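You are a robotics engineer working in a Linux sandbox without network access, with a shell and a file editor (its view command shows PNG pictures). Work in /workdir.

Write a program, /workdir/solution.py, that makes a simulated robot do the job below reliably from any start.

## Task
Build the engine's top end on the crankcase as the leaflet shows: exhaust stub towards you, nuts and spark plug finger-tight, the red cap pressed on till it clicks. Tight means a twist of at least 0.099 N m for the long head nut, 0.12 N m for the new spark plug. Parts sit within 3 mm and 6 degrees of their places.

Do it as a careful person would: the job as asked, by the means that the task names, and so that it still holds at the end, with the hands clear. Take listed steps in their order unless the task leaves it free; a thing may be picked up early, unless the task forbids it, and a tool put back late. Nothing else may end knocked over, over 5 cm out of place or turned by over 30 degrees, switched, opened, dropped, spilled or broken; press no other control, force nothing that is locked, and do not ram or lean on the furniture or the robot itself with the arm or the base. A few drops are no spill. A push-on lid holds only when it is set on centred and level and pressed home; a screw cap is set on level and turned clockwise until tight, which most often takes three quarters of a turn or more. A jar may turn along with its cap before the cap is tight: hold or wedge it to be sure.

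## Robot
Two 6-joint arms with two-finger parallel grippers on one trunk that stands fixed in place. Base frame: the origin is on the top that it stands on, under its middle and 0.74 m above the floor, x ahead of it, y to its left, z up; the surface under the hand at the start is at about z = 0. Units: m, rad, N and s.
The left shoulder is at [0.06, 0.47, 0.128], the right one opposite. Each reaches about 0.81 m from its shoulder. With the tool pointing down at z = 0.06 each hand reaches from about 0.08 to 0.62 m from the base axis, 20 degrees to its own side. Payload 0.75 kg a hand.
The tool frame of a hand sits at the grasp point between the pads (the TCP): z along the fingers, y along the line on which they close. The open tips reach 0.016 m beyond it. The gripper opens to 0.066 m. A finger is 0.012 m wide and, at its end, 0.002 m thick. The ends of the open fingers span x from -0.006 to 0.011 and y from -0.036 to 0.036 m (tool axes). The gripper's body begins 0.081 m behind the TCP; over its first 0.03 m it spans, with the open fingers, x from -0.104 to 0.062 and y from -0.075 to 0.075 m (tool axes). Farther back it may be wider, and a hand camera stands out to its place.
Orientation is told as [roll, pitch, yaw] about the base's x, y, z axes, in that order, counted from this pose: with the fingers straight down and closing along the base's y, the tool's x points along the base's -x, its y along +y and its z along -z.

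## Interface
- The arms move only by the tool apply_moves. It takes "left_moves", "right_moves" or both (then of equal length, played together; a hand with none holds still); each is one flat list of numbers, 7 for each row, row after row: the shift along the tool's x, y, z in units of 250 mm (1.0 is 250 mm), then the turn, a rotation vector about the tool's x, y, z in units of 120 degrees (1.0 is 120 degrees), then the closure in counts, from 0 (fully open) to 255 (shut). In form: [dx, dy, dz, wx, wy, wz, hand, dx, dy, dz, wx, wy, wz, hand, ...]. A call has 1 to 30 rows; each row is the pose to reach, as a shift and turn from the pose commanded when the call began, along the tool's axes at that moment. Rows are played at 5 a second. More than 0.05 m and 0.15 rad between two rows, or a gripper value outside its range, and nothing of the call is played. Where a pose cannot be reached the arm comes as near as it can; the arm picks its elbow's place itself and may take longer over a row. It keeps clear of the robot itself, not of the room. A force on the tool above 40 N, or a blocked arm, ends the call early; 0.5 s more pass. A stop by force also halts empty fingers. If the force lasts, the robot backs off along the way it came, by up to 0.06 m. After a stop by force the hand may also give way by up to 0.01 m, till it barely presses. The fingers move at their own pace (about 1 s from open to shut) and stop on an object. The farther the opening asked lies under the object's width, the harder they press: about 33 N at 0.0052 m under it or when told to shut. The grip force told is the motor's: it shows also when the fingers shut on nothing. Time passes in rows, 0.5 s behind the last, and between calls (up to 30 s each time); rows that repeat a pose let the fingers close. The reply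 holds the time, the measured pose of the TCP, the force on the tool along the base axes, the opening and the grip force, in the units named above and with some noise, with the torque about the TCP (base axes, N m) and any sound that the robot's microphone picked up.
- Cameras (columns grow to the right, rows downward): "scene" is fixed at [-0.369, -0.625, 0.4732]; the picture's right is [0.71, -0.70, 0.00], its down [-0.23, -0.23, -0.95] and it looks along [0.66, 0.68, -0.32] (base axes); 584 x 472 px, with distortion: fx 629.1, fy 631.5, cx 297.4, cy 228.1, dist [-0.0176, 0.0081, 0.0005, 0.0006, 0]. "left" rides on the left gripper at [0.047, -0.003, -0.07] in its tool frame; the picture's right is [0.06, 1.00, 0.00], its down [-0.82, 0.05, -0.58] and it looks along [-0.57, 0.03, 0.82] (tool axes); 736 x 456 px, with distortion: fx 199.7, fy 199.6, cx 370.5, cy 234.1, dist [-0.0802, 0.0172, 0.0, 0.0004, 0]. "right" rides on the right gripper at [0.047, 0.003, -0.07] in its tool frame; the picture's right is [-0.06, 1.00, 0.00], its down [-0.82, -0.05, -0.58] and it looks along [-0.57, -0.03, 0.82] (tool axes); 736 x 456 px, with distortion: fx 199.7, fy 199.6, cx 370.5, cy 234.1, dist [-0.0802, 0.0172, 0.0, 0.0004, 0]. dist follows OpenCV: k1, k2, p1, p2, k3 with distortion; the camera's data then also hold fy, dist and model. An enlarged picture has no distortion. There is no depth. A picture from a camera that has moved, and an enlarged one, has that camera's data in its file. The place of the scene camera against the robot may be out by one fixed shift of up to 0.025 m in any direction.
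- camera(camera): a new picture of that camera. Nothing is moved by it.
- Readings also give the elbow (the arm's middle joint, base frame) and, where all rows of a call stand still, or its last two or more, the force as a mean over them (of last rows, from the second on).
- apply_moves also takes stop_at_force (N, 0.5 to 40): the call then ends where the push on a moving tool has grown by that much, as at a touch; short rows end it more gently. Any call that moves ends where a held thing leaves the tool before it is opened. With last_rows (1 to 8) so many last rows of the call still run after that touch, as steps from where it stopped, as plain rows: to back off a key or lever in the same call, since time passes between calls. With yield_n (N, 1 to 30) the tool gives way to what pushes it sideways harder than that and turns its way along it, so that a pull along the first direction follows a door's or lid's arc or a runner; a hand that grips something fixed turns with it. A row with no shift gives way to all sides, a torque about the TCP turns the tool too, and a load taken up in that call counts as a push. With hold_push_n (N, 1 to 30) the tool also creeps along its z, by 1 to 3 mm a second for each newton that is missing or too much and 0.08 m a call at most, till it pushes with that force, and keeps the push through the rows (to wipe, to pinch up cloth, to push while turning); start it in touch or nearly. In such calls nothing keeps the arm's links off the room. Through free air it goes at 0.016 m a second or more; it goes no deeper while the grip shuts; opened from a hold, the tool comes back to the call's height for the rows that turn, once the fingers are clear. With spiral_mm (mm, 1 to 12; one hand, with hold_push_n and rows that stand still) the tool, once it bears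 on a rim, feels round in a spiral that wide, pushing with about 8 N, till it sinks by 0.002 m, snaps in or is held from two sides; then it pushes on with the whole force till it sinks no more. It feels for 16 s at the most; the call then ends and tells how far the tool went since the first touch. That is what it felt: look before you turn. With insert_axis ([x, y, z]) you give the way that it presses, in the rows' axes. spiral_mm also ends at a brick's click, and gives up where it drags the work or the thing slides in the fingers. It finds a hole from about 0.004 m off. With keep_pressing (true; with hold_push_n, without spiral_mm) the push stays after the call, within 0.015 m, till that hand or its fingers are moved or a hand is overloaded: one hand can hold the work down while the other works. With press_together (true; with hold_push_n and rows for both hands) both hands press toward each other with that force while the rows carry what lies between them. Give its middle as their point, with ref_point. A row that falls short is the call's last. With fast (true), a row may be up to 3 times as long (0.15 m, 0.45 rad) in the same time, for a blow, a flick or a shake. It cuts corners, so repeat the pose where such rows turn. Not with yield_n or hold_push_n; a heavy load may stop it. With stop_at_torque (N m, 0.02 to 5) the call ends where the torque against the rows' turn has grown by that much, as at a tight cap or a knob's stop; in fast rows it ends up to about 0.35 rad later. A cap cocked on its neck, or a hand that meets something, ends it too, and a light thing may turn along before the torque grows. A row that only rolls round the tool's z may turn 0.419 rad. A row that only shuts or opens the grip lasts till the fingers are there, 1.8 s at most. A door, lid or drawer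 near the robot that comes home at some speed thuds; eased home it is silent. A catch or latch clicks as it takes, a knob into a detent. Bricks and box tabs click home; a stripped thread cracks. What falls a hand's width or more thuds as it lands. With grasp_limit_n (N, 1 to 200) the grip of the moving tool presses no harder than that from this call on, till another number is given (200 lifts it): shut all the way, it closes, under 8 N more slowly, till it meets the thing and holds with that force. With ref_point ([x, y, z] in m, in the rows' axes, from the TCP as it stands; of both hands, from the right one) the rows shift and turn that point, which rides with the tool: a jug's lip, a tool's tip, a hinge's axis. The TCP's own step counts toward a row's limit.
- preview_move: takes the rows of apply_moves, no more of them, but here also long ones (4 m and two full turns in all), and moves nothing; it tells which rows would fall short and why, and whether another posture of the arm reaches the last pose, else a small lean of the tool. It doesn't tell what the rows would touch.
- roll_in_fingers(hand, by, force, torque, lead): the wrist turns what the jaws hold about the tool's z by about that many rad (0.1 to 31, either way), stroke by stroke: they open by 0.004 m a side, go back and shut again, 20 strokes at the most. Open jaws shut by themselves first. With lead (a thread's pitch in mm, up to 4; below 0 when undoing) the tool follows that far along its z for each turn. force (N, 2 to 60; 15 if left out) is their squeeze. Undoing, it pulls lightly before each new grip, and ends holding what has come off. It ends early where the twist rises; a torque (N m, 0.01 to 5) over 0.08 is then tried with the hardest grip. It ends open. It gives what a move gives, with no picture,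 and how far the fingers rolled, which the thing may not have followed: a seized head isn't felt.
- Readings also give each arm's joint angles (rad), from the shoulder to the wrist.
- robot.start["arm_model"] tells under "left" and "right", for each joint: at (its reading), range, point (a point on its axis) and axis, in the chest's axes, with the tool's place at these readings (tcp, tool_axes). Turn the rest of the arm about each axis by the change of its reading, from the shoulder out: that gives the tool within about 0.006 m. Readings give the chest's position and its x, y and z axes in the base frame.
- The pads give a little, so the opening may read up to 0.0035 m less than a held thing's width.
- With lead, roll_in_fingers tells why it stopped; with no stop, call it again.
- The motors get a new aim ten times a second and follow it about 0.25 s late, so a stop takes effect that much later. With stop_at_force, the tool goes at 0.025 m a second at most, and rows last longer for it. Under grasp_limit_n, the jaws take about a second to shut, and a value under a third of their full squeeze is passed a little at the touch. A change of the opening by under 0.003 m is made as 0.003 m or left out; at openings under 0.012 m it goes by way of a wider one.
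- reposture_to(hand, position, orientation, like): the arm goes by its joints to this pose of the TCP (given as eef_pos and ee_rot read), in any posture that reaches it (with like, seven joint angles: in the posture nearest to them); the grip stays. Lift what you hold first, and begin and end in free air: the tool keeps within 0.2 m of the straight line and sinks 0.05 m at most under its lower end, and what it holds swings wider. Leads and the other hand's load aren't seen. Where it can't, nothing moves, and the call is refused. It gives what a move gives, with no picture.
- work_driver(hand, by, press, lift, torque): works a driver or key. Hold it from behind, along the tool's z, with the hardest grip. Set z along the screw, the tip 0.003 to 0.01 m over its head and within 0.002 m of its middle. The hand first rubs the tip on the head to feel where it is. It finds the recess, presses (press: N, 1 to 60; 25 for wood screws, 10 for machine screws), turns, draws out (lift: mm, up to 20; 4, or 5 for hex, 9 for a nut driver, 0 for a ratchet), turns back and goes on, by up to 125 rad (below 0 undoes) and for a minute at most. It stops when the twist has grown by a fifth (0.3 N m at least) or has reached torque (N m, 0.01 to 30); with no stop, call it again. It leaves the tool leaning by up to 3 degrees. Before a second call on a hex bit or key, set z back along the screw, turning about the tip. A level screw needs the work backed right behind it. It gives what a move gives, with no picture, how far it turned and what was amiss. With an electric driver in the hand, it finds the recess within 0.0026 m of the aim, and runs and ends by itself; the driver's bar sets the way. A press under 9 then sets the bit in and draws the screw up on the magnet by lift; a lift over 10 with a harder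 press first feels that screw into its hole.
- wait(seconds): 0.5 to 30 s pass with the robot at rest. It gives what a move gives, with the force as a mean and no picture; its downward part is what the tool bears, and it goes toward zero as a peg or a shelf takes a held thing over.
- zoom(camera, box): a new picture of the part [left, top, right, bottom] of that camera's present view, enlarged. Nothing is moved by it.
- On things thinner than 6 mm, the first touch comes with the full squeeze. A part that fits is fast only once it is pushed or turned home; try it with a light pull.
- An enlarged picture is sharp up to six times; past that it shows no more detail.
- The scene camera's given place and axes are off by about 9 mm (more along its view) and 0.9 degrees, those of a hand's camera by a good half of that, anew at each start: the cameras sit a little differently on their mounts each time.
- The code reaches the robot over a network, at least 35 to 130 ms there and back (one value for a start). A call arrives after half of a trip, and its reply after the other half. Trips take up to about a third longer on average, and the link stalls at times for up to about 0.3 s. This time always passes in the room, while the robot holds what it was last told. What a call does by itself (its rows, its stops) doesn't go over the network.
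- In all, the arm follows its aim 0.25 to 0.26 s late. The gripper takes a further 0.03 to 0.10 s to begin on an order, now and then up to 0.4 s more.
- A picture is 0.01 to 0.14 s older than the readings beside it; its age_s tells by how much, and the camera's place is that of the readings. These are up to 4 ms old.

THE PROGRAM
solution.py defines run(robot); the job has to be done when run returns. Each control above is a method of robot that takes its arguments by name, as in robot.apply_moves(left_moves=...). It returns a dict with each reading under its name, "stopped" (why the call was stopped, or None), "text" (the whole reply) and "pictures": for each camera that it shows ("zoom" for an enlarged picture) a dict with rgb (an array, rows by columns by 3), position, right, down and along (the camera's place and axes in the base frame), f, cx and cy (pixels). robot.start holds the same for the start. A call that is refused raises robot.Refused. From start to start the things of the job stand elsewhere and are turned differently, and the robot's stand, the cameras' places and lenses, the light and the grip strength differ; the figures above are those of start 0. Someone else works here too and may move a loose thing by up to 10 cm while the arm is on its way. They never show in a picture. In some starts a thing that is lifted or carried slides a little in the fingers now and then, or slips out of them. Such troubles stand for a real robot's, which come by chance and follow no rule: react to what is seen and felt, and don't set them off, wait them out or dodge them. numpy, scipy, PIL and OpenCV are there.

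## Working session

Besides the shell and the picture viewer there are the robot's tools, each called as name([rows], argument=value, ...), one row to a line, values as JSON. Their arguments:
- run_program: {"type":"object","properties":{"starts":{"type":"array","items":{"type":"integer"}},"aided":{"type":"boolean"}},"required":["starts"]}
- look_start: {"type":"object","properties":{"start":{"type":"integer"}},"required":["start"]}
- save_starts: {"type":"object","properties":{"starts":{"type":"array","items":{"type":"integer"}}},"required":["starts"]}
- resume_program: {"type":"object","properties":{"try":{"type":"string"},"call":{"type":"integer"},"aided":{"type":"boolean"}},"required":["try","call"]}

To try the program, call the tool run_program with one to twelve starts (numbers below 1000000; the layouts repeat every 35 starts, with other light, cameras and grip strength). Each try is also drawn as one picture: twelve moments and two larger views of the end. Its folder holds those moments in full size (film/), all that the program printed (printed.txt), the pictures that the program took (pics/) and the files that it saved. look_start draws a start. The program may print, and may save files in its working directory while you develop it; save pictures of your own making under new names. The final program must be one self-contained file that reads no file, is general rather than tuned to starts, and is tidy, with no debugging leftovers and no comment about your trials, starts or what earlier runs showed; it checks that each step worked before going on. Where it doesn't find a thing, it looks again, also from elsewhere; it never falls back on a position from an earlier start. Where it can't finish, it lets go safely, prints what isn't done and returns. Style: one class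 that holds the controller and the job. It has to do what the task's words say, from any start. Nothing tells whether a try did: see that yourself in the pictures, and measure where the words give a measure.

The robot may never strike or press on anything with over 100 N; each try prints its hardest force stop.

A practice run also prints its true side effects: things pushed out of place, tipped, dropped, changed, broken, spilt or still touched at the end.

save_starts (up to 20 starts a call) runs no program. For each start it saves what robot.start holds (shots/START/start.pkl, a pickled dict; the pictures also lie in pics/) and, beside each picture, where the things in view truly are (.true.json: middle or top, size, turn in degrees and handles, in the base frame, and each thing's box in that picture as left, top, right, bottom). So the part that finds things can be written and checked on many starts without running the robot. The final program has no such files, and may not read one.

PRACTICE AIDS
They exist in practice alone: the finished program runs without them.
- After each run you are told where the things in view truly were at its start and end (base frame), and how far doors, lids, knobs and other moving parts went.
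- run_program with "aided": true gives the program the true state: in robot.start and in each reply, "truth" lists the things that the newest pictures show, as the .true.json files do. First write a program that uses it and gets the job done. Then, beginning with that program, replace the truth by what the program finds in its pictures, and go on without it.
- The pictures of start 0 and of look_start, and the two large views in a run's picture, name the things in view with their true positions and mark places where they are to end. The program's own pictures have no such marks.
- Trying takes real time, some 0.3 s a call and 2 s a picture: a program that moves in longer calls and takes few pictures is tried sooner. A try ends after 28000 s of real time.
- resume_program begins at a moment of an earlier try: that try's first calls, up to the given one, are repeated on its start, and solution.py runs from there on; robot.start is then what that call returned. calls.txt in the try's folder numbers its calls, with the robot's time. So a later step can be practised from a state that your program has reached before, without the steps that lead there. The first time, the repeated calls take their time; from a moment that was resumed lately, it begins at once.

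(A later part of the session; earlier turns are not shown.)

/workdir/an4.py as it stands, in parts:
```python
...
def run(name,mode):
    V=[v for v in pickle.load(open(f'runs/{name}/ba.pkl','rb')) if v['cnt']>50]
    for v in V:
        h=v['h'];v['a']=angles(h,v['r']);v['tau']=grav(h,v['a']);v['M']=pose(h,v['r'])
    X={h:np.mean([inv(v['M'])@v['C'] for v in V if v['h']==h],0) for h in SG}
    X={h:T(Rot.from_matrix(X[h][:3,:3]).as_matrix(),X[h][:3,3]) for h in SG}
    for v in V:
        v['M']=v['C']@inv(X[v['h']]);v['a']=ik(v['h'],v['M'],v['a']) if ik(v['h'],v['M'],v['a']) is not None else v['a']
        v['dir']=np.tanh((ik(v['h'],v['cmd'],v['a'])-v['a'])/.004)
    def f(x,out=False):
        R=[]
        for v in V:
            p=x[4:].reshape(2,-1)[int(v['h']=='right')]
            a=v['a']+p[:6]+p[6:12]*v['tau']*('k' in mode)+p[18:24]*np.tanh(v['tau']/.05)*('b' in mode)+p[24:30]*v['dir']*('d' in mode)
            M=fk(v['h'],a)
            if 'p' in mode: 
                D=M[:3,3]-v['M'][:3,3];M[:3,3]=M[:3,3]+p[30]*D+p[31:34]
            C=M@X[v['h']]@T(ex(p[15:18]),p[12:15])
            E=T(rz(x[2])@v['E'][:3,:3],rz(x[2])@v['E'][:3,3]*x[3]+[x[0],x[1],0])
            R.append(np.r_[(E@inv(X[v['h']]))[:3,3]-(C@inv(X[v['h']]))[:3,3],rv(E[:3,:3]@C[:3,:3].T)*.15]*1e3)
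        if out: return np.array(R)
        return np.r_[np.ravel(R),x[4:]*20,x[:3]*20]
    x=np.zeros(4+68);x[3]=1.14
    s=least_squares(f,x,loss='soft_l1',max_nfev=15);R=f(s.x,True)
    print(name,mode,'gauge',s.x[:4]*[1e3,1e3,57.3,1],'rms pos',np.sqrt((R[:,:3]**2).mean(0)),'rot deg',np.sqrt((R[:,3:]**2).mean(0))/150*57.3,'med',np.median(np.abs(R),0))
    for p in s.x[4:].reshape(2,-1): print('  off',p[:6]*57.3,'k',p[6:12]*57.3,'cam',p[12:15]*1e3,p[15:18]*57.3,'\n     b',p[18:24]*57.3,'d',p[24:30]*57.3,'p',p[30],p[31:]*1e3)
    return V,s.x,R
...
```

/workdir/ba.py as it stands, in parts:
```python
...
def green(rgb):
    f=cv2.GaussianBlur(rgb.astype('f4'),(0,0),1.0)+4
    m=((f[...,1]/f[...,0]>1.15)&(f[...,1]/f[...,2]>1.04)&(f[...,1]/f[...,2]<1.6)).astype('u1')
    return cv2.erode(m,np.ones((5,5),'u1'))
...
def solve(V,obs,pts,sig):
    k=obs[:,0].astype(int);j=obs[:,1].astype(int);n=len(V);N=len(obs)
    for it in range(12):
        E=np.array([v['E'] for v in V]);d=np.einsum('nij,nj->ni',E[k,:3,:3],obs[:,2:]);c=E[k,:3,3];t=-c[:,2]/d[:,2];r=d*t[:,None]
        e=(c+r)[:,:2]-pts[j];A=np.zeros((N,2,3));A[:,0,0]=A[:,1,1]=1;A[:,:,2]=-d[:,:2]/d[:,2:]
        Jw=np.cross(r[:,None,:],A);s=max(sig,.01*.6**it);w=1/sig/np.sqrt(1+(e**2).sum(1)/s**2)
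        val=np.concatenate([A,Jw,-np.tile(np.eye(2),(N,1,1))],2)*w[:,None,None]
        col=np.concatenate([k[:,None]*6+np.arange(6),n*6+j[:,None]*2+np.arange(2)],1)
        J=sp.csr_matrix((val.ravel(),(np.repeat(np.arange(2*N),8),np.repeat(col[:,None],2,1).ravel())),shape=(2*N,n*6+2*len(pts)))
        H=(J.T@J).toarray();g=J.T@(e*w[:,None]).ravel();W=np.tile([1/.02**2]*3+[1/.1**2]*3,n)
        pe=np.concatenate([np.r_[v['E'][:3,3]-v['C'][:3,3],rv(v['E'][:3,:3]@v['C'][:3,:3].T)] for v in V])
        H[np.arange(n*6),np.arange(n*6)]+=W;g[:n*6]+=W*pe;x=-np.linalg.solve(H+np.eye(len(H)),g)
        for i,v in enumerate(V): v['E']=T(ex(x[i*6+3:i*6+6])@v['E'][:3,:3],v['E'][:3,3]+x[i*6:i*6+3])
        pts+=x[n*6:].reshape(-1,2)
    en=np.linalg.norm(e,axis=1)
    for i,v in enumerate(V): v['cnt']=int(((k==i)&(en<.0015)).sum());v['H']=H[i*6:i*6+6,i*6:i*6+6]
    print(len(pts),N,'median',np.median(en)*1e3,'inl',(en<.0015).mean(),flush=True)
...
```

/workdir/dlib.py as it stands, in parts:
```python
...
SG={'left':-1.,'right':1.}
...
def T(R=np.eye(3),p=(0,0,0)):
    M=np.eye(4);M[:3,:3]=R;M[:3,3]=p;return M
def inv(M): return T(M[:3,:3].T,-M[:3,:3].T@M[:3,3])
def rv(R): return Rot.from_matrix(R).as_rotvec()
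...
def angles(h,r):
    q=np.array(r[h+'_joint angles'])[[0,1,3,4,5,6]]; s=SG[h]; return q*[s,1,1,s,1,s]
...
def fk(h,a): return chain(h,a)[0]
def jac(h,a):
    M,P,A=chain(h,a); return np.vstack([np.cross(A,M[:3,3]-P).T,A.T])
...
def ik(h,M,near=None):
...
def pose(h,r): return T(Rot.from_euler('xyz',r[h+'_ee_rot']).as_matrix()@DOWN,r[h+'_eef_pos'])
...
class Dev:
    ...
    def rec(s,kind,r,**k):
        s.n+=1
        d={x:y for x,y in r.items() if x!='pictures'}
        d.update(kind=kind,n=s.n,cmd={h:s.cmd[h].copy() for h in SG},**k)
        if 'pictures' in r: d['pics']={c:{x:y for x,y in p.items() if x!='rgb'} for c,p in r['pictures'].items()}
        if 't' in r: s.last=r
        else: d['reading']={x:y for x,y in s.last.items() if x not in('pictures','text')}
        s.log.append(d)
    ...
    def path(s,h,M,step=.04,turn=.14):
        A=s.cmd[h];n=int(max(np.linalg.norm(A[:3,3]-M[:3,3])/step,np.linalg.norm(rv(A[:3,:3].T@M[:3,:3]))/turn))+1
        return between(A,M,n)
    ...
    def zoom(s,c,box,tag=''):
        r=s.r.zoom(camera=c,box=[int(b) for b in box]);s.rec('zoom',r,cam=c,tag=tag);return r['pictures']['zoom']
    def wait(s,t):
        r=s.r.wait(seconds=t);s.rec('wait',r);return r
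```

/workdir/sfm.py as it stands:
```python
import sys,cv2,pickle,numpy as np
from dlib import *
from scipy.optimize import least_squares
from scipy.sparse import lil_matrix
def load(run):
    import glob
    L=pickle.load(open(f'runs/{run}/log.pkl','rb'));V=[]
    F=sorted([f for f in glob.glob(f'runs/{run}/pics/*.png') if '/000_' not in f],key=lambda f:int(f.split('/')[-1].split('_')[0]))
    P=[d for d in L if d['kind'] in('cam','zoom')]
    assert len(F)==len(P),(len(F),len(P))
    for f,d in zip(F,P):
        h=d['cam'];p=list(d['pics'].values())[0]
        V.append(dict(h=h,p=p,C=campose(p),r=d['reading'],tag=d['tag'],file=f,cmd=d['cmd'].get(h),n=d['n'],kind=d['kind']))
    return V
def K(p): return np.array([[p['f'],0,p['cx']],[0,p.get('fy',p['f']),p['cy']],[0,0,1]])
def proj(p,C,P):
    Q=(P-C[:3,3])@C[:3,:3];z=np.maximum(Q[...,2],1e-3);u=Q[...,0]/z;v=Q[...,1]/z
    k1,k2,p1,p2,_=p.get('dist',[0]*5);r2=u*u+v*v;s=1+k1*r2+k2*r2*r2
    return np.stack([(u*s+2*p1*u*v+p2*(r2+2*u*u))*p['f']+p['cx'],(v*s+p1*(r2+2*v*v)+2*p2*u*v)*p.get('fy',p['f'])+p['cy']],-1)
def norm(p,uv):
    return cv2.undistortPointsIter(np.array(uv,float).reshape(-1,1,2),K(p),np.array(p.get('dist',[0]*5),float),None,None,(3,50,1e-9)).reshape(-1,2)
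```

```bash
cd /workdir; python3 - <<'E'
s=open('an4.py').read()
s=s.replace("""    s=least_squares(f,x,loss='soft_l1',max_nfev=15);R=f(s.x,True)
""","""    act=[i for i in range(len(x)) if i<4 or (lambda j:j<6 or 12<=j<18 or (6<=j<12 and 'k' in mode) or (18<=j<24 and 'b' in mode) or (24<=j<30 and 'd' in mode) or (j>=31 and 'p' in mode))((i-4)%34)]
    for it in range(6):
        r=f(x)
        if it<3: J=np.array([(f(x+1e-6*np.eye(len(x))[i])-r)/1e-6 for i in act]).T
        w=1/np.sqrt(1+(r/.7)**2) if it>1 else r*0+1;w[len(V)*6:]=1
        x[act]-=np.linalg.lstsq(J*w[:,None],r*w,rcond=None)[0]
    class s: pass
    s.x=x;R=f(s.x,True)
""").replace("x[:3]*20]","x[:3]*1]")
open('an4.py','w').write(s)
E
export OMP_NUM_THREADS=1; time (python3 an4.py 005_start0 o k kb kbd > v/o1.txt & (python3 an4.py 005_start35 o kb ; python3 an4.py 005_start14 o kb)> v/o2.txt; wait); cat v/o1.txt v/o2.txt | sed 's/-0\. /0 /g; s/ 0\. / 0 /g; s/  */ /g; s/ p 0.0.*//'
```

```text
005_start0 o gauge [-37.73 -3.42 -0.1 1.13] rms pos [0.43 0.45 0.6 ] rot deg [0.09 0.09 0.07] med [0.23 0.23 0.31 0.09 0.1 0.08]
 off [-0.83 -0.26 0.62 1.32 0.13 0.19] k [0. 0 0. 0 0. 0.] cam [-2.13 -2.54 -2.05] [-0.54 -0.23 0.08] 
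 b [0. 0 0. 0 0. 0.] d [0. 0 0. 0 0. 0.]
 off [-0.99 -0.57 0.49 2.15 2.1 -0.93] k [0. 0 0. 0 0. 0.] cam [4.83 2.57 4.03] [-0.14 0.48 -0.82] 
 b [0. 0 0. 0 0. 0.] d [0. 0 0. 0 0. 0.]
005_start0 k gauge [-37.72 -3.44 -0.09 1.13] rms pos [0.39 0.4 0.53] rot deg [0.1 0.09 0.07] med [0.23 0.25 0.35 0.1 0.13 0.08]
 off [-0.82 -0.31 0.71 1.31 0.12 0.19] k [0 0.01 -0.02 0.06 0.08 0.07] cam [-2.13 -2.54 -2.04] [-0.53 -0.23 0.08] 
 b [0. 0 0. 0 0. 0.] d [0. 0 0. 0 0. 0.]
 off [-0.99 -0.43 1.11 2.14 2.1 -0.94] k [0 -0.02 -0.15 0.29 0.13 -0.25] cam [4.78 2.58 4.08] [-0.15 0.46 -0.84] 
 b [0. 0 0. 0 0. 0.] d [0. 0 0. 0 0. 0.]
005_start0 kb gauge [-37.77 -3.44 -0.09 1.13] rms pos [0.39 0.4 0.53] rot deg [0.1 0.09 0.07] med [0.22 0.24 0.34 0.11 0.13 0.08]
 off [-0.83 -0.29 0.31 1.31 0.12 0.19] k [ 0 0.01 0 0.06 -0.01 0.02] cam [-2.14 -2.56 -2. ] [-0.54 -0.22 0.08] 
 b [ 0 -0.04 0.31 0 0.03 0 ] d [0. 0 0. 0 0. 0.]
 off [-0.98 -0.23 0.62 2.13 2.11 -0.94] k [0 -0.02 -0.17 0.26 0.26 0.01] cam [4.76 2.59 4.07] [-0.15 0.46 -0.84] 
 b [0 -0.23 0.62 0.02 -0.07 -0.04] d [0. 0 0. 0 0. 0.]
005_start0 kbd gauge [-38.01 -3.44 -0.1 1.13] rms pos [0.38 0.39 0.5 ] rot deg [0.1 0.09 0.07] med [0.21 0.21 0.33 0.12 0.12 0.1 ]
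 off [-0.84 -0.32 0.29 1.3 0.14 0.19] k [ 0 0.01 0.02 0 -0.02 0.02] cam [-2.12 -2.55 -2.04] [-0.54 -0.23 0.07] 
 b [ 0 -0.04 0.29 0 0.04 0 ] d [-0.02 -0.01 0.06 0.04 -0.01 0 ]
 off [-0.99 -0.26 0.65 2.14 2.12 -0.93] k [0 -0.01 -0.18 0.28 0.27 0 ] cam [4.75 2.61 4. ] [-0.15 0.45 -0.84] 
 b [0 -0.26 0.65 -0.01 -0.07 -0.05] d [-0.04 0 0 0.03 0 -0.03]
005_start35 o gauge [-40.31 -4.16 0.05 1.13] rms pos [0.42 0.49 0.53] rot deg [0.09 0.09 0.07] med [0.2 0.26 0.32 0.15 0.12 0.09]
 off [-0.88 -0.2 0.52 1.35 0.17 -0.14] k [0. 0 0. 0 0. 0.] cam [ 3.4 -5.07 -7.03] [-0.43 0.39 0.09] 
 b [0. 0 0. 0 0. 0.] d [0. 0 0. 0 0. 0.]
 off [-1.02 -0.54 0.42 2.19 2.08 -1.09] k [0. 0 0. 0 0. 0.] cam [ 0.2 -2.69 -1.04] [ 0.39 0.47 -1. ] 
 b [0. 0 0. 0 0. 0.] d [0. 0 0. 0 0. 0.]
005_start35 kb gauge [-40.29 -4.12 0.06 1.13] rms pos [0.43 0.43 0.47] rot deg [0.1 0.09 0.06] med [0.2 0.24 0.28 0.13 0.12 0.1 ]
 off [-0.88 -0.24 0.2 1.35 0.15 -0.15] k [0 0.01 0.03 0.16 -0.17 0.03] cam [ 3.42 -5.1 -6.97] [-0.42 0.4 0.09] 
 b [0 -0.02 0.2 -0.03 0.05 0.05] d [0. 0 0. 0 0. 0.]
 off [-1.01 -0.24 0.46 2.17 2.1 -1.09] k [ 0 -0.01 -0.12 0.14 0.41 0.02] cam [ 0.12 -2.77 -0.92] [ 0.41 0.45 -1.01] 
 b [ 0 -0.24 0.46 0.03 -0.14 -0.03] d [0. 0 0. 0 0. 0.]
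005_start14 o gauge [-14.83 0.07 -0.03 1.05] rms pos [0.49 0.29 0.38] rot deg [0.09 0.09 0.06] med [0.17 0.17 0.21 0.1 0.12 0.07]
 off [ 0.02 -0.02 0.42 0.79 -0.94 0.88] k [0. 0 0. 0 0. 0.] cam [-1.66 2.52 -6.5 ] [-0.53 -0.48 0.75] 
 b [0. 0 0. 0 0. 0.] d [0. 0 0. 0 0. 0.]
 off [-0.47 0.31 -0.03 1.66 -0.46 -0.6 ] k [0. 0 0. 0 0. 0.] cam [ 1.56 1.29 -7.12] [-0.5 0.15 -0.63] 
 b [0. 0 0. 0 0. 0.] d [0. 0 0. 0 0. 0.]
005_start14 kb gauge [-14.37 0.12 0.03 1.05] rms pos [0.49 0.26 0.36] rot deg [0.08 0.08 0.05] med [0.18 0.12 0.2 0.08 0.1 0.06]
 off [ 0.08 -0.04 -0.01 0.77 -1.2 0.88] k [ 0 0.01 0.11 -0.2 -0.24 0 ] cam [-1.6 2.56 -6.52] [-0.54 -0.45 0.76] 
 b [ 0 -0.04 -0.01 -0.02 0.3 0.01] d [0. 0 0. 0 0. 0.]
 off [-0.46 0.23 -0.36 1.67 -0.55 -0.6 ] k [0 -0.01 0.18 -0.1 -0.03 -0.03] cam [ 1.47 1.75 -7.33] [-0.52 0.08 -0.69] 
 b [ 0 0.23 -0.36 0.03 -0.06 -0.48] d [0. 0 0. 0 0. 0.]
real	0m6.305s
user	0m9.935s
sys	0m0.104s
```

```bash
cd /workdir
cat > an5.py <<'E'
from dlib import *
np.set_printoptions(precision=4,suppress=True,linewidth=200)
for run in ('005_start0','005_start14','005_start35'):
  L=pickle.load(open(f'runs/{run}/log.pkl','rb'))
  for h in SG:
    E=[];Tq=[];raw=[];D=[];prev=None;A=[]
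    for d in L:
        if d['kind']=='cam' and d['cam']==h:
            r=d['reading'];a=angles(h,r);c=ik(h,d['cmd'][h],a)
            if abs(a[4])<.5: prev=c;continue
            tq=jac(h,a).T@np.r_[r[h+'_mean force'],r[h+'_wrist_torque']]
            E.append(c-a);Tq.append(tq);raw.append(d['tag']=='raw' and prev is not None);D.append(np.sign(c-prev) if prev is not None else 0*c);prev=c;A.append(a)
    E=np.array(E);Tq=np.array(Tq);raw=np.array(raw);D=np.array(D)
    K=np.array([np.polyfit(E[:,j],Tq[:,j],1) for j in range(6)])
    print(run,h,'Kp',K[:,0].round(0),'off',K[:,1].round(2),'res',np.array([np.std(Tq[:,j]-np.polyval(K[j],E[:,j])) for j in range(6)]).round(3))
    W=np.array([np.polyfit(D[raw,j],E[raw,j],1) for j in range(6)]);print('    w',W[:,0],'res',np.array([np.std(E[raw,j]-np.polyval(W[j],D[raw,j])) for j in range(6)]),' fric',np.array([np.polyfit(D[raw,j],Tq[raw,j],1)[0] for j in range(6)]).round(2))
    if run=='005_start0' and h=='right':
        print((np.array(A)[:5]/(2*np.pi/4096)).round(1))
        print(np.c_[E[raw]*1e3,Tq[raw]][:14].round(2))
E
python3 an5.py
```

```text
Traceback (most recent call last):
  File "/workdir/an5.py", line 11, in <module>
    tq=jac(h,a).T@np.r_[r[h+'_mean force'],r[h+'_wrist_torque']]
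                        ~^^^^^^^^^^^^^^^^^
KeyError: 'left_mean force'
```

```bash
cd /workdir; sed -i "s/r\[h+'_mean force'\]/r[h+'_ft_force']/" an5.py; python3 an5.py
```

```text
005_start0 left Kp [ -11.   -5. -383.   -9.   11.   -1.] off [-0.15  0.57 -1.66  0.15  0.15 -0.01] res [0.714 0.85  2.213 0.393 1.909 0.048]
    w [-0.0027  0.01    0.0049  0.0011  0.0022  0.0018] res [0.0087 0.0058 0.0037 0.0117 0.0056 0.0119]  fric [-0.24  0.14 -3.27  0.02  0.31 -0.04]
005_start0 right Kp [ -20.   28. -454.  -12.   46.   -1.] off [ 0.03  0.66  0.11 -0.06  0.1  -0.01] res [0.864 1.149 2.468 0.392 2.541 0.048]
    w [0.0004 0.0113 0.0061 0.0017 0.004  0.0022] res [0.0047 0.0067 0.0047 0.0068 0.0043 0.0053]  fric [-0.17  0.54 -4.39  0.05  1.   -0.03]
[[  372.2   -37.8  1187.8    -5.9   889.8 -1082.2]
 [  372.2   -27.4  1191.     -5.9   884.  -1084.1]
 [  441.3   129.7   775.1  -236.6  1215.1   837.7]
 [  632.3    67.1   827.3   -56.7  1013.7  -153.8]
 [  175.4  -235.3  1071.7    -2.   1196.9  -145.4]]
[[  3.38   8.04  -8.27  -8.37   2.38   3.47  -1.34   0.68   4.08   0.32   2.66  -0.08]
 [  0.74 -25.5    2.66   4.26   1.83  -6.06   0.16   0.03  -4.41  -0.18  -3.36   0.06]
 [ 10.35 -11.83   3.05 -10.09   6.42  12.12   0.32   0.07  -4.25   0.17  -2.93   0.01]
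 [  3.02 -12.83  14.15   4.92 -10.48  -0.38  -1.28  -0.42  -4.67   0.04  -2.46  -0.06]
 [  2.98  11.84 -13.41  -0.61   5.02   7.48  -0.54   1.19   5.04  -0.18   2.47  -0.05]
 [ -3.71   8.22  -8.33   1.57   0.45  -7.39  -0.73   1.88   5.19   0.05   3.82  -0.03]
 [ -5.14  -8.     3.96  -1.26  -3.71  -3.26   0.65   0.43  -3.65  -0.55  -2.02  -0.05]
 [ -6.19   9.36  -4.19  13.22  -7.52   0.45  -0.2    2.04   5.93  -0.1    3.82  -0.04]
 [ -4.38   9.46  -3.76   3.86  -4.16  -0.37   0.56  -0.44   1.86   0.11   1.89  -0.07]
 [  1.46  -6.38  -1.25   0.79  -3.31   5.89  -0.69   2.83   5.16  -0.22   2.48  -0.05]
 [ 10.4   -8.65   3.05   0.28   5.07   9.54  -0.72   0.33  -3.61   0.48  -2.29   0.09]
 [ -0.77  -2.84   4.55   0.8  -10.37   4.6   -1.4    1.95   6.22  -0.05   4.38  -0.02]
 [ -1.77   8.44 -11.25   5.8    5.07  -6.38  -0.7    2.04   5.93   0.48   3.81  -0.01]
 [ -2.41 -30.19   7.85   1.51  -2.79   0.83   1.32  -1.11  -6.05  -0.15  -4.31  -0.06]]
005_start14 left Kp [  -3.   26. -406.  -13.   -6.    1.] off [ 0.    0.58 -1.45  0.25  0.16 -0.  ] res [0.94  1.08  2.169 0.523 2.328 0.048]
    w [-0.0033  0.0117  0.0079  0.0027  0.0034  0.0033] res [0.0102 0.006  0.0045 0.0126 0.0077 0.0126]  fric [-0.29  0.47 -4.37  0.04  0.44 -0.03]
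005_start14 right Kp [ -14.   26. -297.    9.   41.   -3.] off [-0.02  0.59 -0.26 -0.04 -0.13 -0.  ] res [0.686 0.95  2.508 0.323 2.147 0.045]
    w [0.0004 0.0107 0.0053 0.0009 0.0017 0.0027] res [0.0048 0.0064 0.0055 0.0049 0.0042 0.0043]  fric [-0.14  0.4  -3.59  0.08  0.76 -0.03]
005_start35 left Kp [  -3.    9. -329.  -13.  -19.   -2.] off [-0.04  0.4  -1.53  0.17 -0.03 -0.01] res [0.841 0.886 2.318 0.361 2.006 0.052]
    w [-0.0024  0.0098  0.0052  0.0011  0.0021  0.0035] res [0.0105 0.0064 0.005  0.0107 0.0068 0.0119]  fric [-0.21  0.14 -3.43  0.03  0.41 -0.04]
005_start35 right Kp [ -41.   12. -375.  -16.  -22.   -0.] off [ 0.08  0.63  0.29 -0.03 -0.11  0.  ] res [0.837 1.264 2.997 0.405 2.454 0.056]
    w [0.0009 0.0114 0.0055 0.0024 0.004  0.001 ] res [0.0057 0.0064 0.0055 0.008  0.0054 0.007 ]  fric [-0.11  0.48 -4.21 -0.03  0.71 -0.04]
```

```bash
cd /workdir; cat > an6.py <<'E'
from sfm import *
np.set_printoptions(precision=2,suppress=True,linewidth=200)
V=load('005_start0')[48:];h='right';u=np.radians(.1)
A=np.array([angles(h,v['r']) for v in V]);print('grid',np.abs(A/u-np.round(A/u)).mean(0))
Aq=np.round(A/u)*u
D=np.array([inv(fk(h,a))@pose(h,v['r']) for a,v in zip(Aq,V)]);print('tcp-fk',D[:,:3,3].mean(0)*1e3,D[:,:3,3].std(0)*1e3,rv(D[:,:3,:3]).std(0)*1e3)
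D=np.array([inv(fk(h,a))@v['C'] for a,v in zip(Aq,V)]);print('cam-fk',D[:,:3,3].mean(0)*1e3,D[:,:3,3].std(0)*1e3,rv(D[:,:3,:3]).std(0)*1e3)
X=T(Rot.from_matrix(D[:,:3,:3]).mean().as_matrix(),D[:,:3,3].mean(0))
B=np.array([ik(h,v['C']@inv(X),a) for a,v in zip(A,V)]);print('cam joints - grid',np.abs(B/u-np.round(B/u)).mean(0));print(((B-Aq)/u)[:10])
D=np.array([inv(pose(h,v['r']))@v['C'] for a,v in zip(Aq,V)]);print('cam-tcp',D[:,:3,3].mean(0)*1e3,D[:,:3,3].std(0)*1e3,rv(D[:,:3,:3]).std(0)*1e3)
# force map
L=pickle.load(open('runs/005_start0/log.pkl','rb'))
E=[];F=[]
for d in L:
    if d['kind']=='move' and d['hand']==h:
        a=angles(h,d);c=ik(h,d['cmd'][h],a);J=jac(h,a)
        if abs(a[4])>.5: E.append(c-a);F.append(np.r_[J[:3].T@d[h+'_ft_force'],J[3:].T@d[h+'_wrist_torque']])
E=np.array(E);F=np.array(F);print(np.corrcoef(E.T,F.T)[:6,6:])
E
python3 an6.py
```

```text
grid [0.14 0.13 0.15 0.15 0.14 0.18]
tcp-fk [ 0.12  0.01 -0.33] [0.34 0.38 0.29] [0.88 0.87 0.9 ]
cam-fk [ 47.32   3.22 -69.92] [0.66 0.5  0.3 ] [1.56 0.91 0.81]
cam joints - grid [0.25 0.25 0.23 0.23 0.22 0.26]
[[ 1.52  0.19 -0.16 -0.87 -0.82  2.01]
 [ 1.65  0.41  0.15 -0.63 -0.74  1.96]
 [ 0.7  -1.91  2.05 -0.33 -1.11  1.59]
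 [ 0.71  0.04 -0.1  -0.97  0.    0.46]
 [ 1.52 -0.62  0.72  0.06 -0.81  1.54]
 [ 1.44 -0.64  1.35  0.22 -1.08  1.16]
 [ 1.47 -0.69  1.6  -0.64 -1.26  1.2 ]
 [ 0.97 -0.65  1.   -0.54 -1.32  1.15]
 [ 0.99  0.24 -1.   -0.36  0.16  0.55]
 [ 0.6   0.11 -0.91 -0.87  0.01  0.92]]
cam-tcp [ 47.16   3.19 -69.61] [0.56 0.48 0.25] [1.74 1.01 0.73]
[[-0.06 -0.    0.07 -0.04  0.05 -0.16 -0.09 -0.4  -0.4  -0.01 -0.38  0.22]
 [-0.03  0.26  0.78 -0.29  0.84 -0.05  0.06 -0.2  -0.2   0.21 -0.17 -0.07]
 [-0.07 -0.6  -0.83  0.24 -0.77 -0.05  0.06  0.4   0.4  -0.23  0.37  0.1 ]
 [ 0.04  0.12  0.11 -0.03  0.11 -0.03  0.04  0.2   0.2  -0.29  0.21 -0.27]
 [ 0.23  0.25  0.18 -0.07  0.14 -0.14 -0.19 -0.58 -0.58 -0.02 -0.61  0.12]
 [ 0.    0.17  0.06  0.07  0.02 -0.07 -0.06 -0.49 -0.49 -0.01 -0.5  -0.05]]
```

```bash
mkdir -p /workdir/src; cd /workdir; cat > src/a_head.py <<'E'
"""Builds the top end of a two-stroke engine on its crankcase with two arms."""
from types import SimpleNamespace as Record

import cv2
import numpy as np
from scipy import sparse
from scipy.spatial.transform import Rotation

MM = 0.001
UP = np.array([0.0, 0.0, 1.0])
POINT_DOWN = np.diag([-1.0, 1.0, -1.0])
SIDE = {"left": 1.0, "right": -1.0}
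OTHER = {"left": "right", "right": "left"}

# The arm: link lengths, joint ranges and the slack that friction leaves in each joint.
UPPER_ARM = np.array([0.06, 0.0, 0.3])
FOREARM = 0.3
HAND = 0.2
JOINT_LOW = np.array([-3.0, -1.75, 0.3, -2.95, 0.2, -2.97])
JOINT_HIGH = np.array([3.0, 1.18, 3.0, 2.95, 2.16, 2.97])
JOINT_SLACK = np.array([0.003, 0.011, 0.007, 0.003, 0.004, 0.003])
FULL_OPENING = 0.066


class Trouble(Exception):
    """A step did not work out."""


def unit(v):
    v = np.asarray(v, float)
    return v / np.maximum(np.linalg.norm(v, axis=-1, keepdims=True), 1e-12)


def turn(vector):
    return cv2.Rodrigues(np.asarray(vector, float))[0]


def turn_of(matrix):
    return Rotation.from_matrix(matrix).as_rotvec()


def about_y(angle):
    c, s = np.cos(angle), np.sin(angle)
    return np.array([[c, 0, s], [0, 1.0, 0], [-s, 0, c]])


def about_z(angle):
    c, s = np.cos(angle), np.sin(angle)
    return np.array([[c, -s, 0], [s, c, 0], [0, 0, 1.0]])


def frame(position=(0, 0, 0), axes=None):
    pose = np.eye(4)
    pose[:3, 3] = position
    if axes is not None:
        pose[:3, :3] = axes
    return pose


def inverse(pose):
    return frame(-pose[:3, :3].T @ pose[:3, 3], pose[:3, :3].T)


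def carry(pose, points):
    """Points given in the frame `pose`, told in the frame that `pose` is given in."""
    return np.asarray(points) @ pose[:3, :3].T + pose[:3, 3]


def nudged(pose, step):
    """The pose shifted by step[:3] and turned about its own origin by step[3:], in outer axes."""
    return frame(pose[:3, 3] + step[:3], turn(step[3:]) @ pose[:3, :3])


def shifted(pose, shift):
    return frame(pose[:3, 3] + shift, pose[:3, :3])


def step_between(start, end):
    return np.r_[end[:3, 3] - start[:3, 3], turn_of(end[:3, :3] @ start[:3, :3].T)]


def shoulder_of(hand):
    return np.array([0.06, 0.47 * SIDE[hand], 0.128])


def linkage(hand, q):
    """The tool's pose, the elbow and the wrist at the joint angles q."""
    upper = about_z(q[0]) @ about_y(q[1])
    elbow = shoulder_of(hand) + upper @ UPPER_ARM
    fore = upper @ about_y(q[2])
    wrist = elbow + fore[:, 2] * FOREARM
    axes = fore @ about_z(q[3]) @ about_y(q[4]) @ about_z(q[5])
    return frame(wrist + axes[:, 2] * HAND, axes), elbow, wrist


def tool_at(hand, q):
    return linkage(hand, q)[0]


def joints_at(hand, pose):
    """Joint angles for a tool pose, elbow up; beyond reach, the arm is stretched towards it."""
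    w = pose[:3, 3] - pose[:3, 2] * HAND - shoulder_of(hand)
    upper, crook = np.linalg.norm(UPPER_ARM), np.arctan2(UPPER_ARM[0], UPPER_ARM[2])
    bend = np.arccos(np.clip((w @ w - upper ** 2 - FOREARM ** 2) / (2 * upper * FOREARM), -1, 1))
    heading = np.arctan2(w[1], w[0])
    lean = (np.arctan2(np.hypot(w[0], w[1]), w[2]) - crook
            - np.arctan2(FOREARM * np.sin(bend), upper + FOREARM * np.cos(bend)))
    rest = (about_z(heading) @ about_y(lean + bend + crook)).T @ pose[:3, :3]
    return np.array([heading, lean, bend + crook, np.arctan2(rest[1, 2], rest[0, 2]),
                     np.arccos(np.clip(rest[2, 2], -1, 1)), np.arctan2(rest[2, 1], -rest[2, 0])])


def project(picture, points):
    """Pixels at which points of the base frame show in a picture."""
    local = (points - picture.pose[:3, 3]) @ picture.pose[:3, :3]
    depth = np.maximum(local[..., 2], 1e-3)
    u, v = local[..., 0] / depth, local[..., 1] / depth
    if picture.dist is not None:
        k1, k2, p1, p2, _ = picture.dist
        r2 = np.minimum(u * u + v * v, 1e3)
        radial = 1 + k1 * r2 + k2 * r2 * r2
        u, v = (u * radial + 2 * p1 * u * v + p2 * (r2 + 2 * u * u),
                v * radial + p1 * (r2 + 2 * v * v) + 2 * p2 * u * v)
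    return np.stack([u * picture.fx + picture.cx, v * picture.fy + picture.cy], -1)


def sample(image, pixels, border=cv2.BORDER_CONSTANT):
    pixels = np.clip(pixels, -1e4, 1e4).astype(np.float32)
    return cv2.remap(image, pixels[..., 0], pixels[..., 1], cv2.INTER_LINEAR, borderMode=border)


E
cat > src/c_arm.py <<'E'
class EngineBuilder:
    """The controller of the two arms and the job that they do."""

    def __init__(self, robot):
        self.robot = robot
        self.reading = robot.start
        self.arms = {}
        for hand in SIDE:
            told = self.told_pose(hand)
            mount = inverse(told) @ self.told_camera(robot.start["pictures"][hand])
            self.arms[hand] = Record(aim=told, closure=0, errors=np.zeros(15), mount=mount, held=None)

    def note(self, *words):
        pass

    # ---- readings and the arms' own errors ----

    def told_pose(self, hand):
        axes = Rotation.from_euler("xyz", self.reading[hand + "_ee_rot"]).as_matrix() @ POINT_DOWN
        return frame(self.reading[hand + "_eef_pos"], axes)

    @staticmethod
    def told_camera(shot):
        axes = np.array([shot["right"], shot["down"], shot["along"]], float).T
        return frame(shot["position"], Rotation.from_matrix(axes).as_matrix())

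    def told_joints(self, hand):
        flip = -SIDE[hand]
        return np.array(self.reading[hand + "_joint angles"])[[0, 1, 3, 4, 5, 6]] * [flip, 1, 1, flip, 1, flip]

    def joint_errors(self, hand, q, errors=None):
        """What the joints truly stand off their readings: fixed offsets, and sag under the arm's weight."""
        errors = self.arms[hand].errors if errors is None else errors
        pose, elbow, wrist = linkage(hand, q)
        out = np.array([np.cos(q[0]), np.sin(q[0]), 0])
        bend = np.zeros(6)
        bend[1] = errors[12] * ((wrist - shoulder_of(hand)) @ out - 0.4) / 0.4
        bend[2] = errors[13] * ((wrist - elbow) @ out - 0.28) / 0.28
        bend[4] = errors[14] * (about_z(q[0]) @ about_y(q[1] + q[2]) @ about_z(q[3]))[:, 1] @ np.cross(UP, pose[:3, 2])
        return errors[:6] + bend

    def true_tool(self, hand, q, errors=None):
        return tool_at(hand, q + self.joint_errors(hand, q, errors))

    def true_camera(self, hand, q, errors=None):
        errors = self.arms[hand].errors if errors is None else errors
        return self.true_tool(hand, q, errors) @ nudged(self.arms[hand].mount, errors[6:12])

    def tool(self, hand):
        """Where the tool truly is."""
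        return self.true_tool(hand, self.told_joints(hand))

    def joints_for(self, hand, pose):
        """The joint readings at which the tool truly has this pose."""
        q = joints_at(hand, pose)
        return q - self.joint_errors(hand, q - self.arms[hand].errors[:6])

    # ---- moving ----

    def play(self, hand, path, **options):
        """Plays joint readings as rows; tells why the arm was stopped, or None."""
        arm = self.arms[hand]
        poses = [tool_at(hand, q) for q in path]
        for first in range(0, len(poses), 30):
            rows = []
            for pose in poses[first:first + 30]:
                step = inverse(arm.aim) @ pose
                rows += [*step[:3, 3] / 0.25, *turn_of(step[:3, :3]) / np.radians(120), arm.closure]
            self.reading = self.robot.apply_moves(**{hand + "_moves": [float(v) for v in rows]}, **options)
            arm.aim = pose
            if self.reading["stopped"]:
                arm.aim = self.told_pose(hand)
                self.note("stopped", hand, self.reading["stopped"])
                return self.reading["stopped"]
        return None

    def rows_along(self, hand, corners, pace=1.0):
        """Joint readings from the present aim through the corners, spaced so that each makes one row."""
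        last = joints_at(hand, self.arms[hand].aim)
        rows = []
        for corner in corners:
            count = 1
            while True:
                leg = [last + (corner - last) * k / count for k in range(count + 1)]
                poses = [tool_at(hand, q) for q in leg]
                steps = np.array([step_between(a, b) for a, b in zip(poses, poses[1:])])
                excess = max(np.linalg.norm(steps[:, :3], axis=1).max() / 0.046,
                             np.linalg.norm(steps[:, 3:], axis=1).max() / 0.14,
                             np.abs(corner - last).max() / count / 0.2) / pace
                if excess <= 1:
                    break
                count = max(count + 1, int(count * excess))
            rows += leg[1:]
            last = corner
        return rows

    # ---- pictures ----

    def picture(self, hand, box=None):
        if box is None:
            shot = self.robot.camera(camera=hand)["pictures"][hand]
        else:
            shot = self.robot.zoom(camera=hand, box=[int(round(v)) for v in box])["pictures"]["zoom"]
        q = self.told_joints(hand)
        return Record(rgb=np.asarray(shot["rgb"], np.uint8), hand=hand, joints=q, told=self.told_camera(shot),
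                      pose=self.true_camera(hand, q), fx=shot["f"], fy=shot.get("fy", shot["f"]),
                      cx=shot["cx"], cy=shot["cy"], dist=shot.get("dist"),
                      opening=self.reading[hand + "_opening"])

E
cat > src/d_calib.py <<'E'
    # ---- calibration on the bench top's pattern ----

    def survey_poses(self, hand):
        """Tool poses high over the bench that see all of it and turn every joint."""
        stations = [(0.30, 0.44, 0.25, 0, 0, 0), (0.40, 0.34, 0.25, 15, 0, -40), (0.40, 0.24, 0.26, 10, -20, -100),
                    (0.40, 0.10, 0.26, 10, -20, -30), (0.31, 0.20, 0.29, 0, 20, 40), (0.30, 0.08, 0.26, 0, -15, 20),
                    (0.20, 0.06, 0.26, -5, -15, -60), (0.17, 0.10, 0.25, -25, -5, -130), (0.16, 0.24, 0.25, -10, 0, -170),
                    (0.24, 0.22, 0.25, 0, -35, -90), (0.28, 0.30, 0.25, 35, -10, -10), (0.22, 0.30, 0.25, -15, 15, 50)]
        poses = []
        for x, y, z, ahead, outward, yaw in stations:
            lean = turn(np.radians([outward * SIDE[hand], -ahead, 0]))
            poses.append(frame([x, y * SIDE[hand], z], lean @ about_z(np.radians(yaw) * SIDE[hand]) @ POINT_DOWN))
        return poses

    def park_pose(self, hand):
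        return frame([0.27, 0.47 * SIDE[hand], 0.28], POINT_DOWN)

    def swing_to(self, hand, pose):
        q = self.joints_for(hand, pose)
        self.play(hand, self.rows_along(hand, [q]) + [q])

    def survey(self):
        pictures = []
        for hand in SIDE:
            self.swing_to(hand, self.park_pose(hand))
        for hand in SIDE:
            for pose in self.survey_poses(hand):
                self.swing_to(hand, pose)
                pictures.append(self.picture(hand))
            self.swing_to(hand, self.park_pose(hand))
        return pictures

    @staticmethod
    def tint(rgb):
        """Colour without brightness: the logarithms of red and of blue over green."""
        level = np.log(rgb.astype(np.float32) + 6)
        return np.stack([level[..., 0] - level[..., 1], level[..., 2] - level[..., 1]], -1)

    def bench_mask(self, picture):
        tint = self.tint(cv2.GaussianBlur(picture.rgb, (0, 0), 1.0))
        return np.linalg.norm(tint - self.arms[picture.hand].bench_tint, axis=-1) < 0.14

    def learn_bench_tint(self, hand, pictures):
        """The bench's green is the commonest colour in the upper part of a hand's pictures."""
        tints = np.concatenate([self.tint(cv2.GaussianBlur(p.rgb[:170, 150:-150], (0, 0), 1.5))[::3, ::3].reshape(-1, 2)
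                                for p in pictures if p.hand == hand])
        counts, reds, blues = np.histogram2d(*tints.T, bins=100, range=[[-1, 1], [-1, 1]])
        red, blue = np.unravel_index(cv2.GaussianBlur(counts, (0, 0), 2).argmax(), counts.shape)
        self.arms[hand].bench_tint = np.float32([reds[red] + 0.01, blues[blue] + 0.01])

    def bench_pattern(self, picture, grid):
        """The bench's mottling as seen from above, where it shows, and how finely it is resolved there."""
        rays = grid - picture.pose[:3, 3].astype(np.float32)
        distance = np.linalg.norm(rays, axis=-1)
        steep = picture.pose[2, 3] / distance
        pixels = project(picture, grid)
        clear = cv2.erode(self.bench_mask(picture).astype(np.uint8), np.ones((5, 5), np.uint8))
        mask = (sample(clear, pixels) * (rays @ picture.pose[:3, 2] > 0.4 * distance) * (steep > 0.42)).astype(np.float32)
        level = sample(np.log(picture.rgb.mean(-1, dtype=np.float32) + 5), pixels) * mask
        fine, coarse = (cv2.GaussianBlur(level, (0, 0), s) / (cv2.GaussianBlur(mask, (0, 0), s) + 1e-4) for s in (1.2, 6))
        return np.clip(fine - coarse, -0.12, 0.12) * mask, mask, steep / distance

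    def match_patches(self, pictures, reach):
        """Finds the same patches of bench in several pictures: their places, and each sighting's ray."""
        cell, half = 1.5 * MM, 16
        x, y = np.meshgrid(np.arange(0.66, -0.06, -cell), np.arange(0.62, -0.62, -cell), indexing="ij")
        grid = np.stack([x, y, 0 * x], -1).astype(np.float32)
        edge = half + reach + 1
        spots = np.s_[edge:-edge:18, edge:-edge:18]
        patterns, covers, merits = [], [], []
        for picture in pictures:
            pattern, mask, detail = self.bench_pattern(picture, grid)
            patterns.append((pattern * 1000).astype(np.int8))
            covers.append(cv2.blur(mask, (2 * half + 1, 2 * half + 1))[spots])
            merits.append(detail[spots] * covers[-1] ** 4)
        covers, merits = np.array(covers) > 0.75, np.array(merits)
        places, sightings = [], []
        for a, b in np.argwhere(covers.sum(0) >= 2):
            i, j = edge + 18 * a, edge + 18 * b
            best = np.argmax(merits[:, a, b] * covers[:, a, b])
            patch = patterns[best][i - half:i + half + 1, j - half:j + half + 1].astype(np.float32)
            found = [(best, np.zeros(2))]
            for k in np.flatnonzero(covers[:, a, b]):
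                window = patterns[k][i - edge + 1:i + edge, j - edge + 1:j + edge].astype(np.float32)
                fit = cv2.matchTemplate(window, patch, cv2.TM_CCOEFF_NORMED)
                r, c = np.unravel_index(fit.argmax(), fit.shape)
                if k != best and fit[r, c] > 0.55 and 0 < r < 2 * reach and 0 < c < 2 * reach:
                    found.append((k, np.array([r + peak_offset(*fit[r - 1:r + 2, c]),
                                               c + peak_offset(*fit[r, c - 1:c + 2])]) - reach))
            if len(found) > 1:
                for k, offset in found:
                    ray = grid[i, j] - [*(offset * cell), 0] - pictures[k].pose[:3, 3]
                    sightings.append((k, len(places), *unit(ray) @ pictures[k].pose[:3, :3]))
                places.append(grid[i, j, :2])
        if len(places) < 30:
            raise Trouble("the bench top shows too little pattern to calibrate the arms on")
        return np.array(places, float), np.array(sightings)

    def adjust_errors(self, pictures, places, sightings, noise):
        """Bundle adjustment of the arms' errors, a little play for each picture, and the patches' places."""
        view, place = sightings[:, 0].astype(int), sightings[:, 1].astype(int)
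        count, hands = len(pictures), list(SIDE)
        spread = np.r_[np.tile([0.03] * 5 + [0.03] + [0.006] * 3 + [0.009] * 3 + [0.006] * 3, 2),
                       np.tile([0.3 * MM] * 3 + [0.001] * 3, count)]
        values = np.r_[self.arms["left"].errors, self.arms["right"].errors, np.zeros(6 * count)]
        for k in range(12):
            chain = np.zeros((6 * count, len(values)))
            chain[:, 30:] = np.eye(6 * count)
            for n, picture in enumerate(pictures):
                first = 15 * hands.index(picture.hand)
                errors = values[first:first + 15]
                pose = self.true_camera(picture.hand, picture.joints, errors)
                picture.pose = nudged(pose, values[30 + 6 * n:36 + 6 * n])
                if k % 4 == 0:
                    picture.slopes = np.array([step_between(pose, self.true_camera(picture.hand, picture.joints, errors + d))
                                               for d in 1e-5 * np.eye(15)]).T / 1e-5
                chain[6 * n:6 * n + 6, first:first + 15] = picture.slopes
            poses = np.array([picture.pose for picture in pictures])[view]
            seen = np.einsum("nij,nj->ni", poses[:, :3, :3], sightings[:, 2:])
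            across = unit(np.cross(seen, UP))
            tangents = np.stack([across, np.cross(seen, across) / np.abs(seen[:, 2:])], 1)
            rays = np.c_[places[place], np.zeros(len(place))] - poses[:, :3, 3]
            distance = np.linalg.norm(rays, axis=1)[:, None, None]
            miss = np.einsum("nki,ni->nk", tangents, unit(rays))
            by_place = (tangents - miss[..., None] * unit(rays)[:, None]) / distance
            size = np.linalg.norm(miss, axis=1)
            weight = 1 / noise / np.sqrt(1 + (size / max(noise, 0.03 * 0.6 ** k)) ** 2)
            slopes = np.concatenate([-by_place, np.cross(tangents, unit(rays)[:, None]), by_place[..., :2]], 2)
            columns = np.c_[6 * view[:, None] + np.arange(6), 6 * count + 2 * place[:, None] + np.arange(2)]
            jacobian = sparse.csr_matrix(((slopes * weight[:, None, None]).ravel(),
                                          (np.repeat(np.arange(2 * len(view)), 8), np.repeat(columns, 2, 0).ravel())))
            jacobian = jacobian @ sparse.block_diag([chain, sparse.eye(2 * len(places))], "csr")
            prior = np.r_[1 / spread ** 2, np.ones(2 * len(places))]
            gradient = jacobian.T @ (miss * weight[:, None]).ravel() + prior * np.r_[values, np.zeros(2 * len(places))]
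            step = -sparse.linalg.spsolve((jacobian.T @ jacobian + sparse.diags(prior)).tocsc(), gradient)
            values += step[:len(values)]
            places += step[len(values):].reshape(-1, 2)
        self.arms["left"].errors, self.arms["right"].errors = values[:15], values[15:30]
        self.note("calib", len(places), len(view), np.median(size).round(5), (size < 0.004).mean().round(2),
                  "play", (values[30:].reshape(-1, 6).std(0) * 1e3).round(2))
        return np.mean(size < 0.004)

    def calibrate(self, pictures):
        for hand in SIDE:
            self.learn_bench_tint(hand, pictures)
        for reach, noise in ((26, 0.006), (12, 0.003), (4, 0.0016)):
            agreement = self.adjust_errors(pictures, *self.match_patches(pictures, reach), noise)
        return agreement > 0.6

E
cat >> src/a_head.py <<'E'
def peak_offset(before, peak, after):
    """Where between three samples a parabola through them peaks."""
    return 0.5 * (before - after) / np.minimum(before - 2 * peak + after, -1e-9)


E
sed -i 's/^from scipy import sparse/import scipy.sparse.linalg\nfrom scipy import sparse/' src/a_head.py
cat > build.sh <<'E'
#!/bin/bash
cd /workdir; cat src/*.py > core.py
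E
chmod +x build.sh; ./build.sh
cat > dev.py <<'E'
"""dev harness: logs calls/pictures, saves state for resume"""
import os; os.environ.setdefault('OMP_NUM_THREADS','1'); os.environ.setdefault('OPENBLAS_NUM_THREADS','1')
import pickle,time,copy,glob,traceback,numpy as np,cv2
cv2.setNumThreads(1)
from core import *
np.set_printoptions(precision=4,suppress=True,linewidth=200)
class Tap:
    def __init__(s,robot,base=0): s.r=robot;s.start=robot.start;s.Refused=robot.Refused;s.calls=[];s.n=base;s.f=open('calls_full.txt','w')
    def __getattr__(s,name):
        fn=getattr(s.r,name)
        def call(**k):
            s.n+=1;r=fn(**k)
            s.calls.append(dict(name=name,n=s.n,args=k,reply={x:y for x,y in r.items() if x!='pictures'}))
            extra=[l for l in r['text'].split('\n') if not l.startswith(('left_','right_','chest','t:','left joints','right joints'))]
            if name not in('camera','zoom'): print(s.n,name,{x:y for x,y in k.items() if not x.endswith('_moves')},r.get('t'),extra,file=s.f,flush=True)
            return r
        return call
class Dev(EngineBuilder):
    def __init__(s,robot,state=None):
        s.logf=open('log.txt','w');s.t0=time.time();s.npic=0;s.tag='';os.makedirs('p',exist_ok=True)
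        tap=Tap(robot)
        if state:
            d=pickle.load(open(state,'rb'));tap.n=d.pop('n');s.__dict__.update(d);s.robot=tap
            if 't' in robot.start: s.reading=robot.start
        else: super().__init__(tap)
    def note(s,*a): print('[%d %.0fs cpu%.0f p%d]'%(s.robot.n,time.time()-s.t0,time.process_time(),s.npic),*a,file=s.logf,flush=True)
    def picture(s,hand,box=None):
        p=super().picture(hand,box);s.npic+=1;p.id=s.npic;p.tag=s.tag;p.call=s.robot.n;p.tool=s.tool(hand);p.toldtool=s.told_pose(hand)
        m=copy.copy(p);m.rgb=None;pickle.dump(m,open('p/%04d.pkl'%s.npic,'wb'));return p
    def checkpoint(s,name):
        d={k:v for k,v in s.__dict__.items() if k not in('robot','logf','t0','npic','tag')};d['n']=s.robot.n
        d['reading']={k:v for k,v in s.reading.items() if k!='pictures'}
        pickle.dump(d,open('state_%s.pkl'%name,'wb'));s.note('CHECKPOINT',name,'call',s.robot.n)
    def done(s): pickle.dump(s.robot.calls,open('calls.pkl','wb'));s.note('done')
def pics(run,ids=None):
    """logged pictures of a run, by id"""
    F=sorted([f for f in glob.glob(f'/workdir/runs/{run}/pics/*.png')],key=lambda f:int(f.split('/')[-1].split('_')[0]))
    M=sorted(glob.glob(f'/workdir/runs/{run}/p/*.pkl'));F=[f for f in F if '/000_' not in f];F=F[len(F)-len(M):] if len(F)>len(M)+1 else F;out={}
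    for i,(f,m) in enumerate(zip(F,M),1):
        if ids is None or i in ids:
            p=pickle.load(open(m,'rb'));p.rgb=cv2.imread(f)[...,::-1].copy();p.file=f;out[i]=p
    return out
class Off(EngineBuilder):
    """offline object from a checkpoint"""
    def __init__(s,run,name):
        s.__dict__.update(pickle.load(open(f'/workdir/runs/{run}/state_{name}.pkl','rb')))
    def note(s,*a): print(*a)
def grid(ims,cols,out,scale=1):
    h=max(i.shape[0] for i in ims);w=max(i.shape[1] for i in ims);M=np.zeros((h*((len(ims)+cols-1)//cols),w*cols,3),'u1')
    for k,i in enumerate(ims): M[k//cols*h:k//cols*h+i.shape[0],k%cols*w:k%cols*w+i.shape[1]]=i if i.ndim==3 else i[...,None]
    if scale!=1: M=cv2.resize(M,None,fx=scale,fy=scale,interpolation=cv2.INTER_AREA if scale<1 else cv2.INTER_CUBIC)
    cv2.imwrite(out,M[...,::-1])
def label(im,t):
    im=im.copy();cv2.putText(im,str(t),(4,18),0,.6,(0,0,0),3);cv2.putText(im,str(t),(4,18),0,.6,(255,255,0),1);return im
E
python3 - <<'E'
from dev import *
class R: start=pickle.load(open('shots/0/start.pkl','rb'))
b=EngineBuilder(R)
for h in ['right']:
    P=[b.park_pose(h)]+b.survey_poses(h)+[b.park_pose(h)];Q=[joints_at(h,p) for p in P]
    for q0,q,p in zip(Q,Q[1:],P[1:]):
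        zs=[tool_at(h,q0+(q-q0)*t)[2,3] for t in np.linspace(0,1,20)]
        print(np.degrees(q).round(),(q<JOINT_LOW).any() or (q>JOINT_HIGH).any(),np.abs(tool_at(h,q)-p).max().round(4),round(min(zs),3))
E
```

```text
[  7. -22. 108.   0.  94.   7.] False 0.0 0.25
[ 24.  -8.  96.  -6.  78. -15.] False 0.0 0.25
[ 28.  -3.  90.  13.  75. -74.] False 0.0 0.25
[45. 14. 68.  7. 77. 14.] False 0.0 0.26
[ 54.  14.  62. -14. 120.  88.] False 0.0 0.258
[55. 11. 70.  9. 86. 75.] False 0.0 0.26
[66.  6. 77. 11. 85.  6.] False 0.0 0.26
[ 61.   8.  79.  25. 100. -66.] False 0.0 0.25
[  60.  -18.  105.    9.   98. -110.] False 0.0 0.25
[ 37. -25. 118.  30.  68. -59.] False 0.0 0.244
[ 52. -36. 125. -23.  62.  48.] False 0.0 0.232
[ 46. -10. 100.   1. 112.  96.] False 0.0 0.236
[  0. -27. 106.   0. 101.   0.] False 0.0 0.25
```

```bash
cd /workdir; sed -i 's/(0.24, 0.22, 0.25, 0, -35, -90), (0.28, 0.30, 0.25, 35, -10, -10), (0.22, 0.30, 0.25, -15, 15, 50)/(0.24, 0.22, 0.27, 0, -35, -90), (0.28, 0.30, 0.29, 35, -10, -10), (0.22, 0.30, 0.28, -15, 15, 50)/' src/d_calib.py; ./build.sh
cat > solution.py <<'E'
import sys; sys.path.insert(0,'/workdir')
from dev import *
def run(robot):
    b=Dev(robot)
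    P=b.survey(); b.note('surveyed'); ok=b.calibrate(P); b.note(ok)
    for h in SIDE: b.note(h,np.degrees(b.arms[h].errors[:6]).round(2),(b.arms[h].errors[6:9]*1e3).round(1),np.degrees(b.arms[h].errors[9:]).round(2))
    b.checkpoint('calib')
    h='right';b.swing_to(h,frame([.3,-.15,.27],POINT_DOWN));q=joints_at(h,b.arms[h].aim);D=[]
    b.reading=b.robot.wait(seconds=20);D.append((q.copy(),b.told_joints(h),b.reading['t']))
    for n,s in((14,1),(22,-1),(20,1)):
        for i in range(n):
            q=q+s*.002*np.array([1,1,-1,1,1,1]);b.play(h,[q]);D.append((q.copy(),b.told_joints(h),b.reading['t']))
    for t in(1,1,2,4,8,8):
        b.reading=b.robot.wait(seconds=t);D.append((q.copy(),b.told_joints(h),b.reading['t']))
    pickle.dump(D,open('sysid.pkl','wb'))
    b.done()
E
```

```text
(no output)
```

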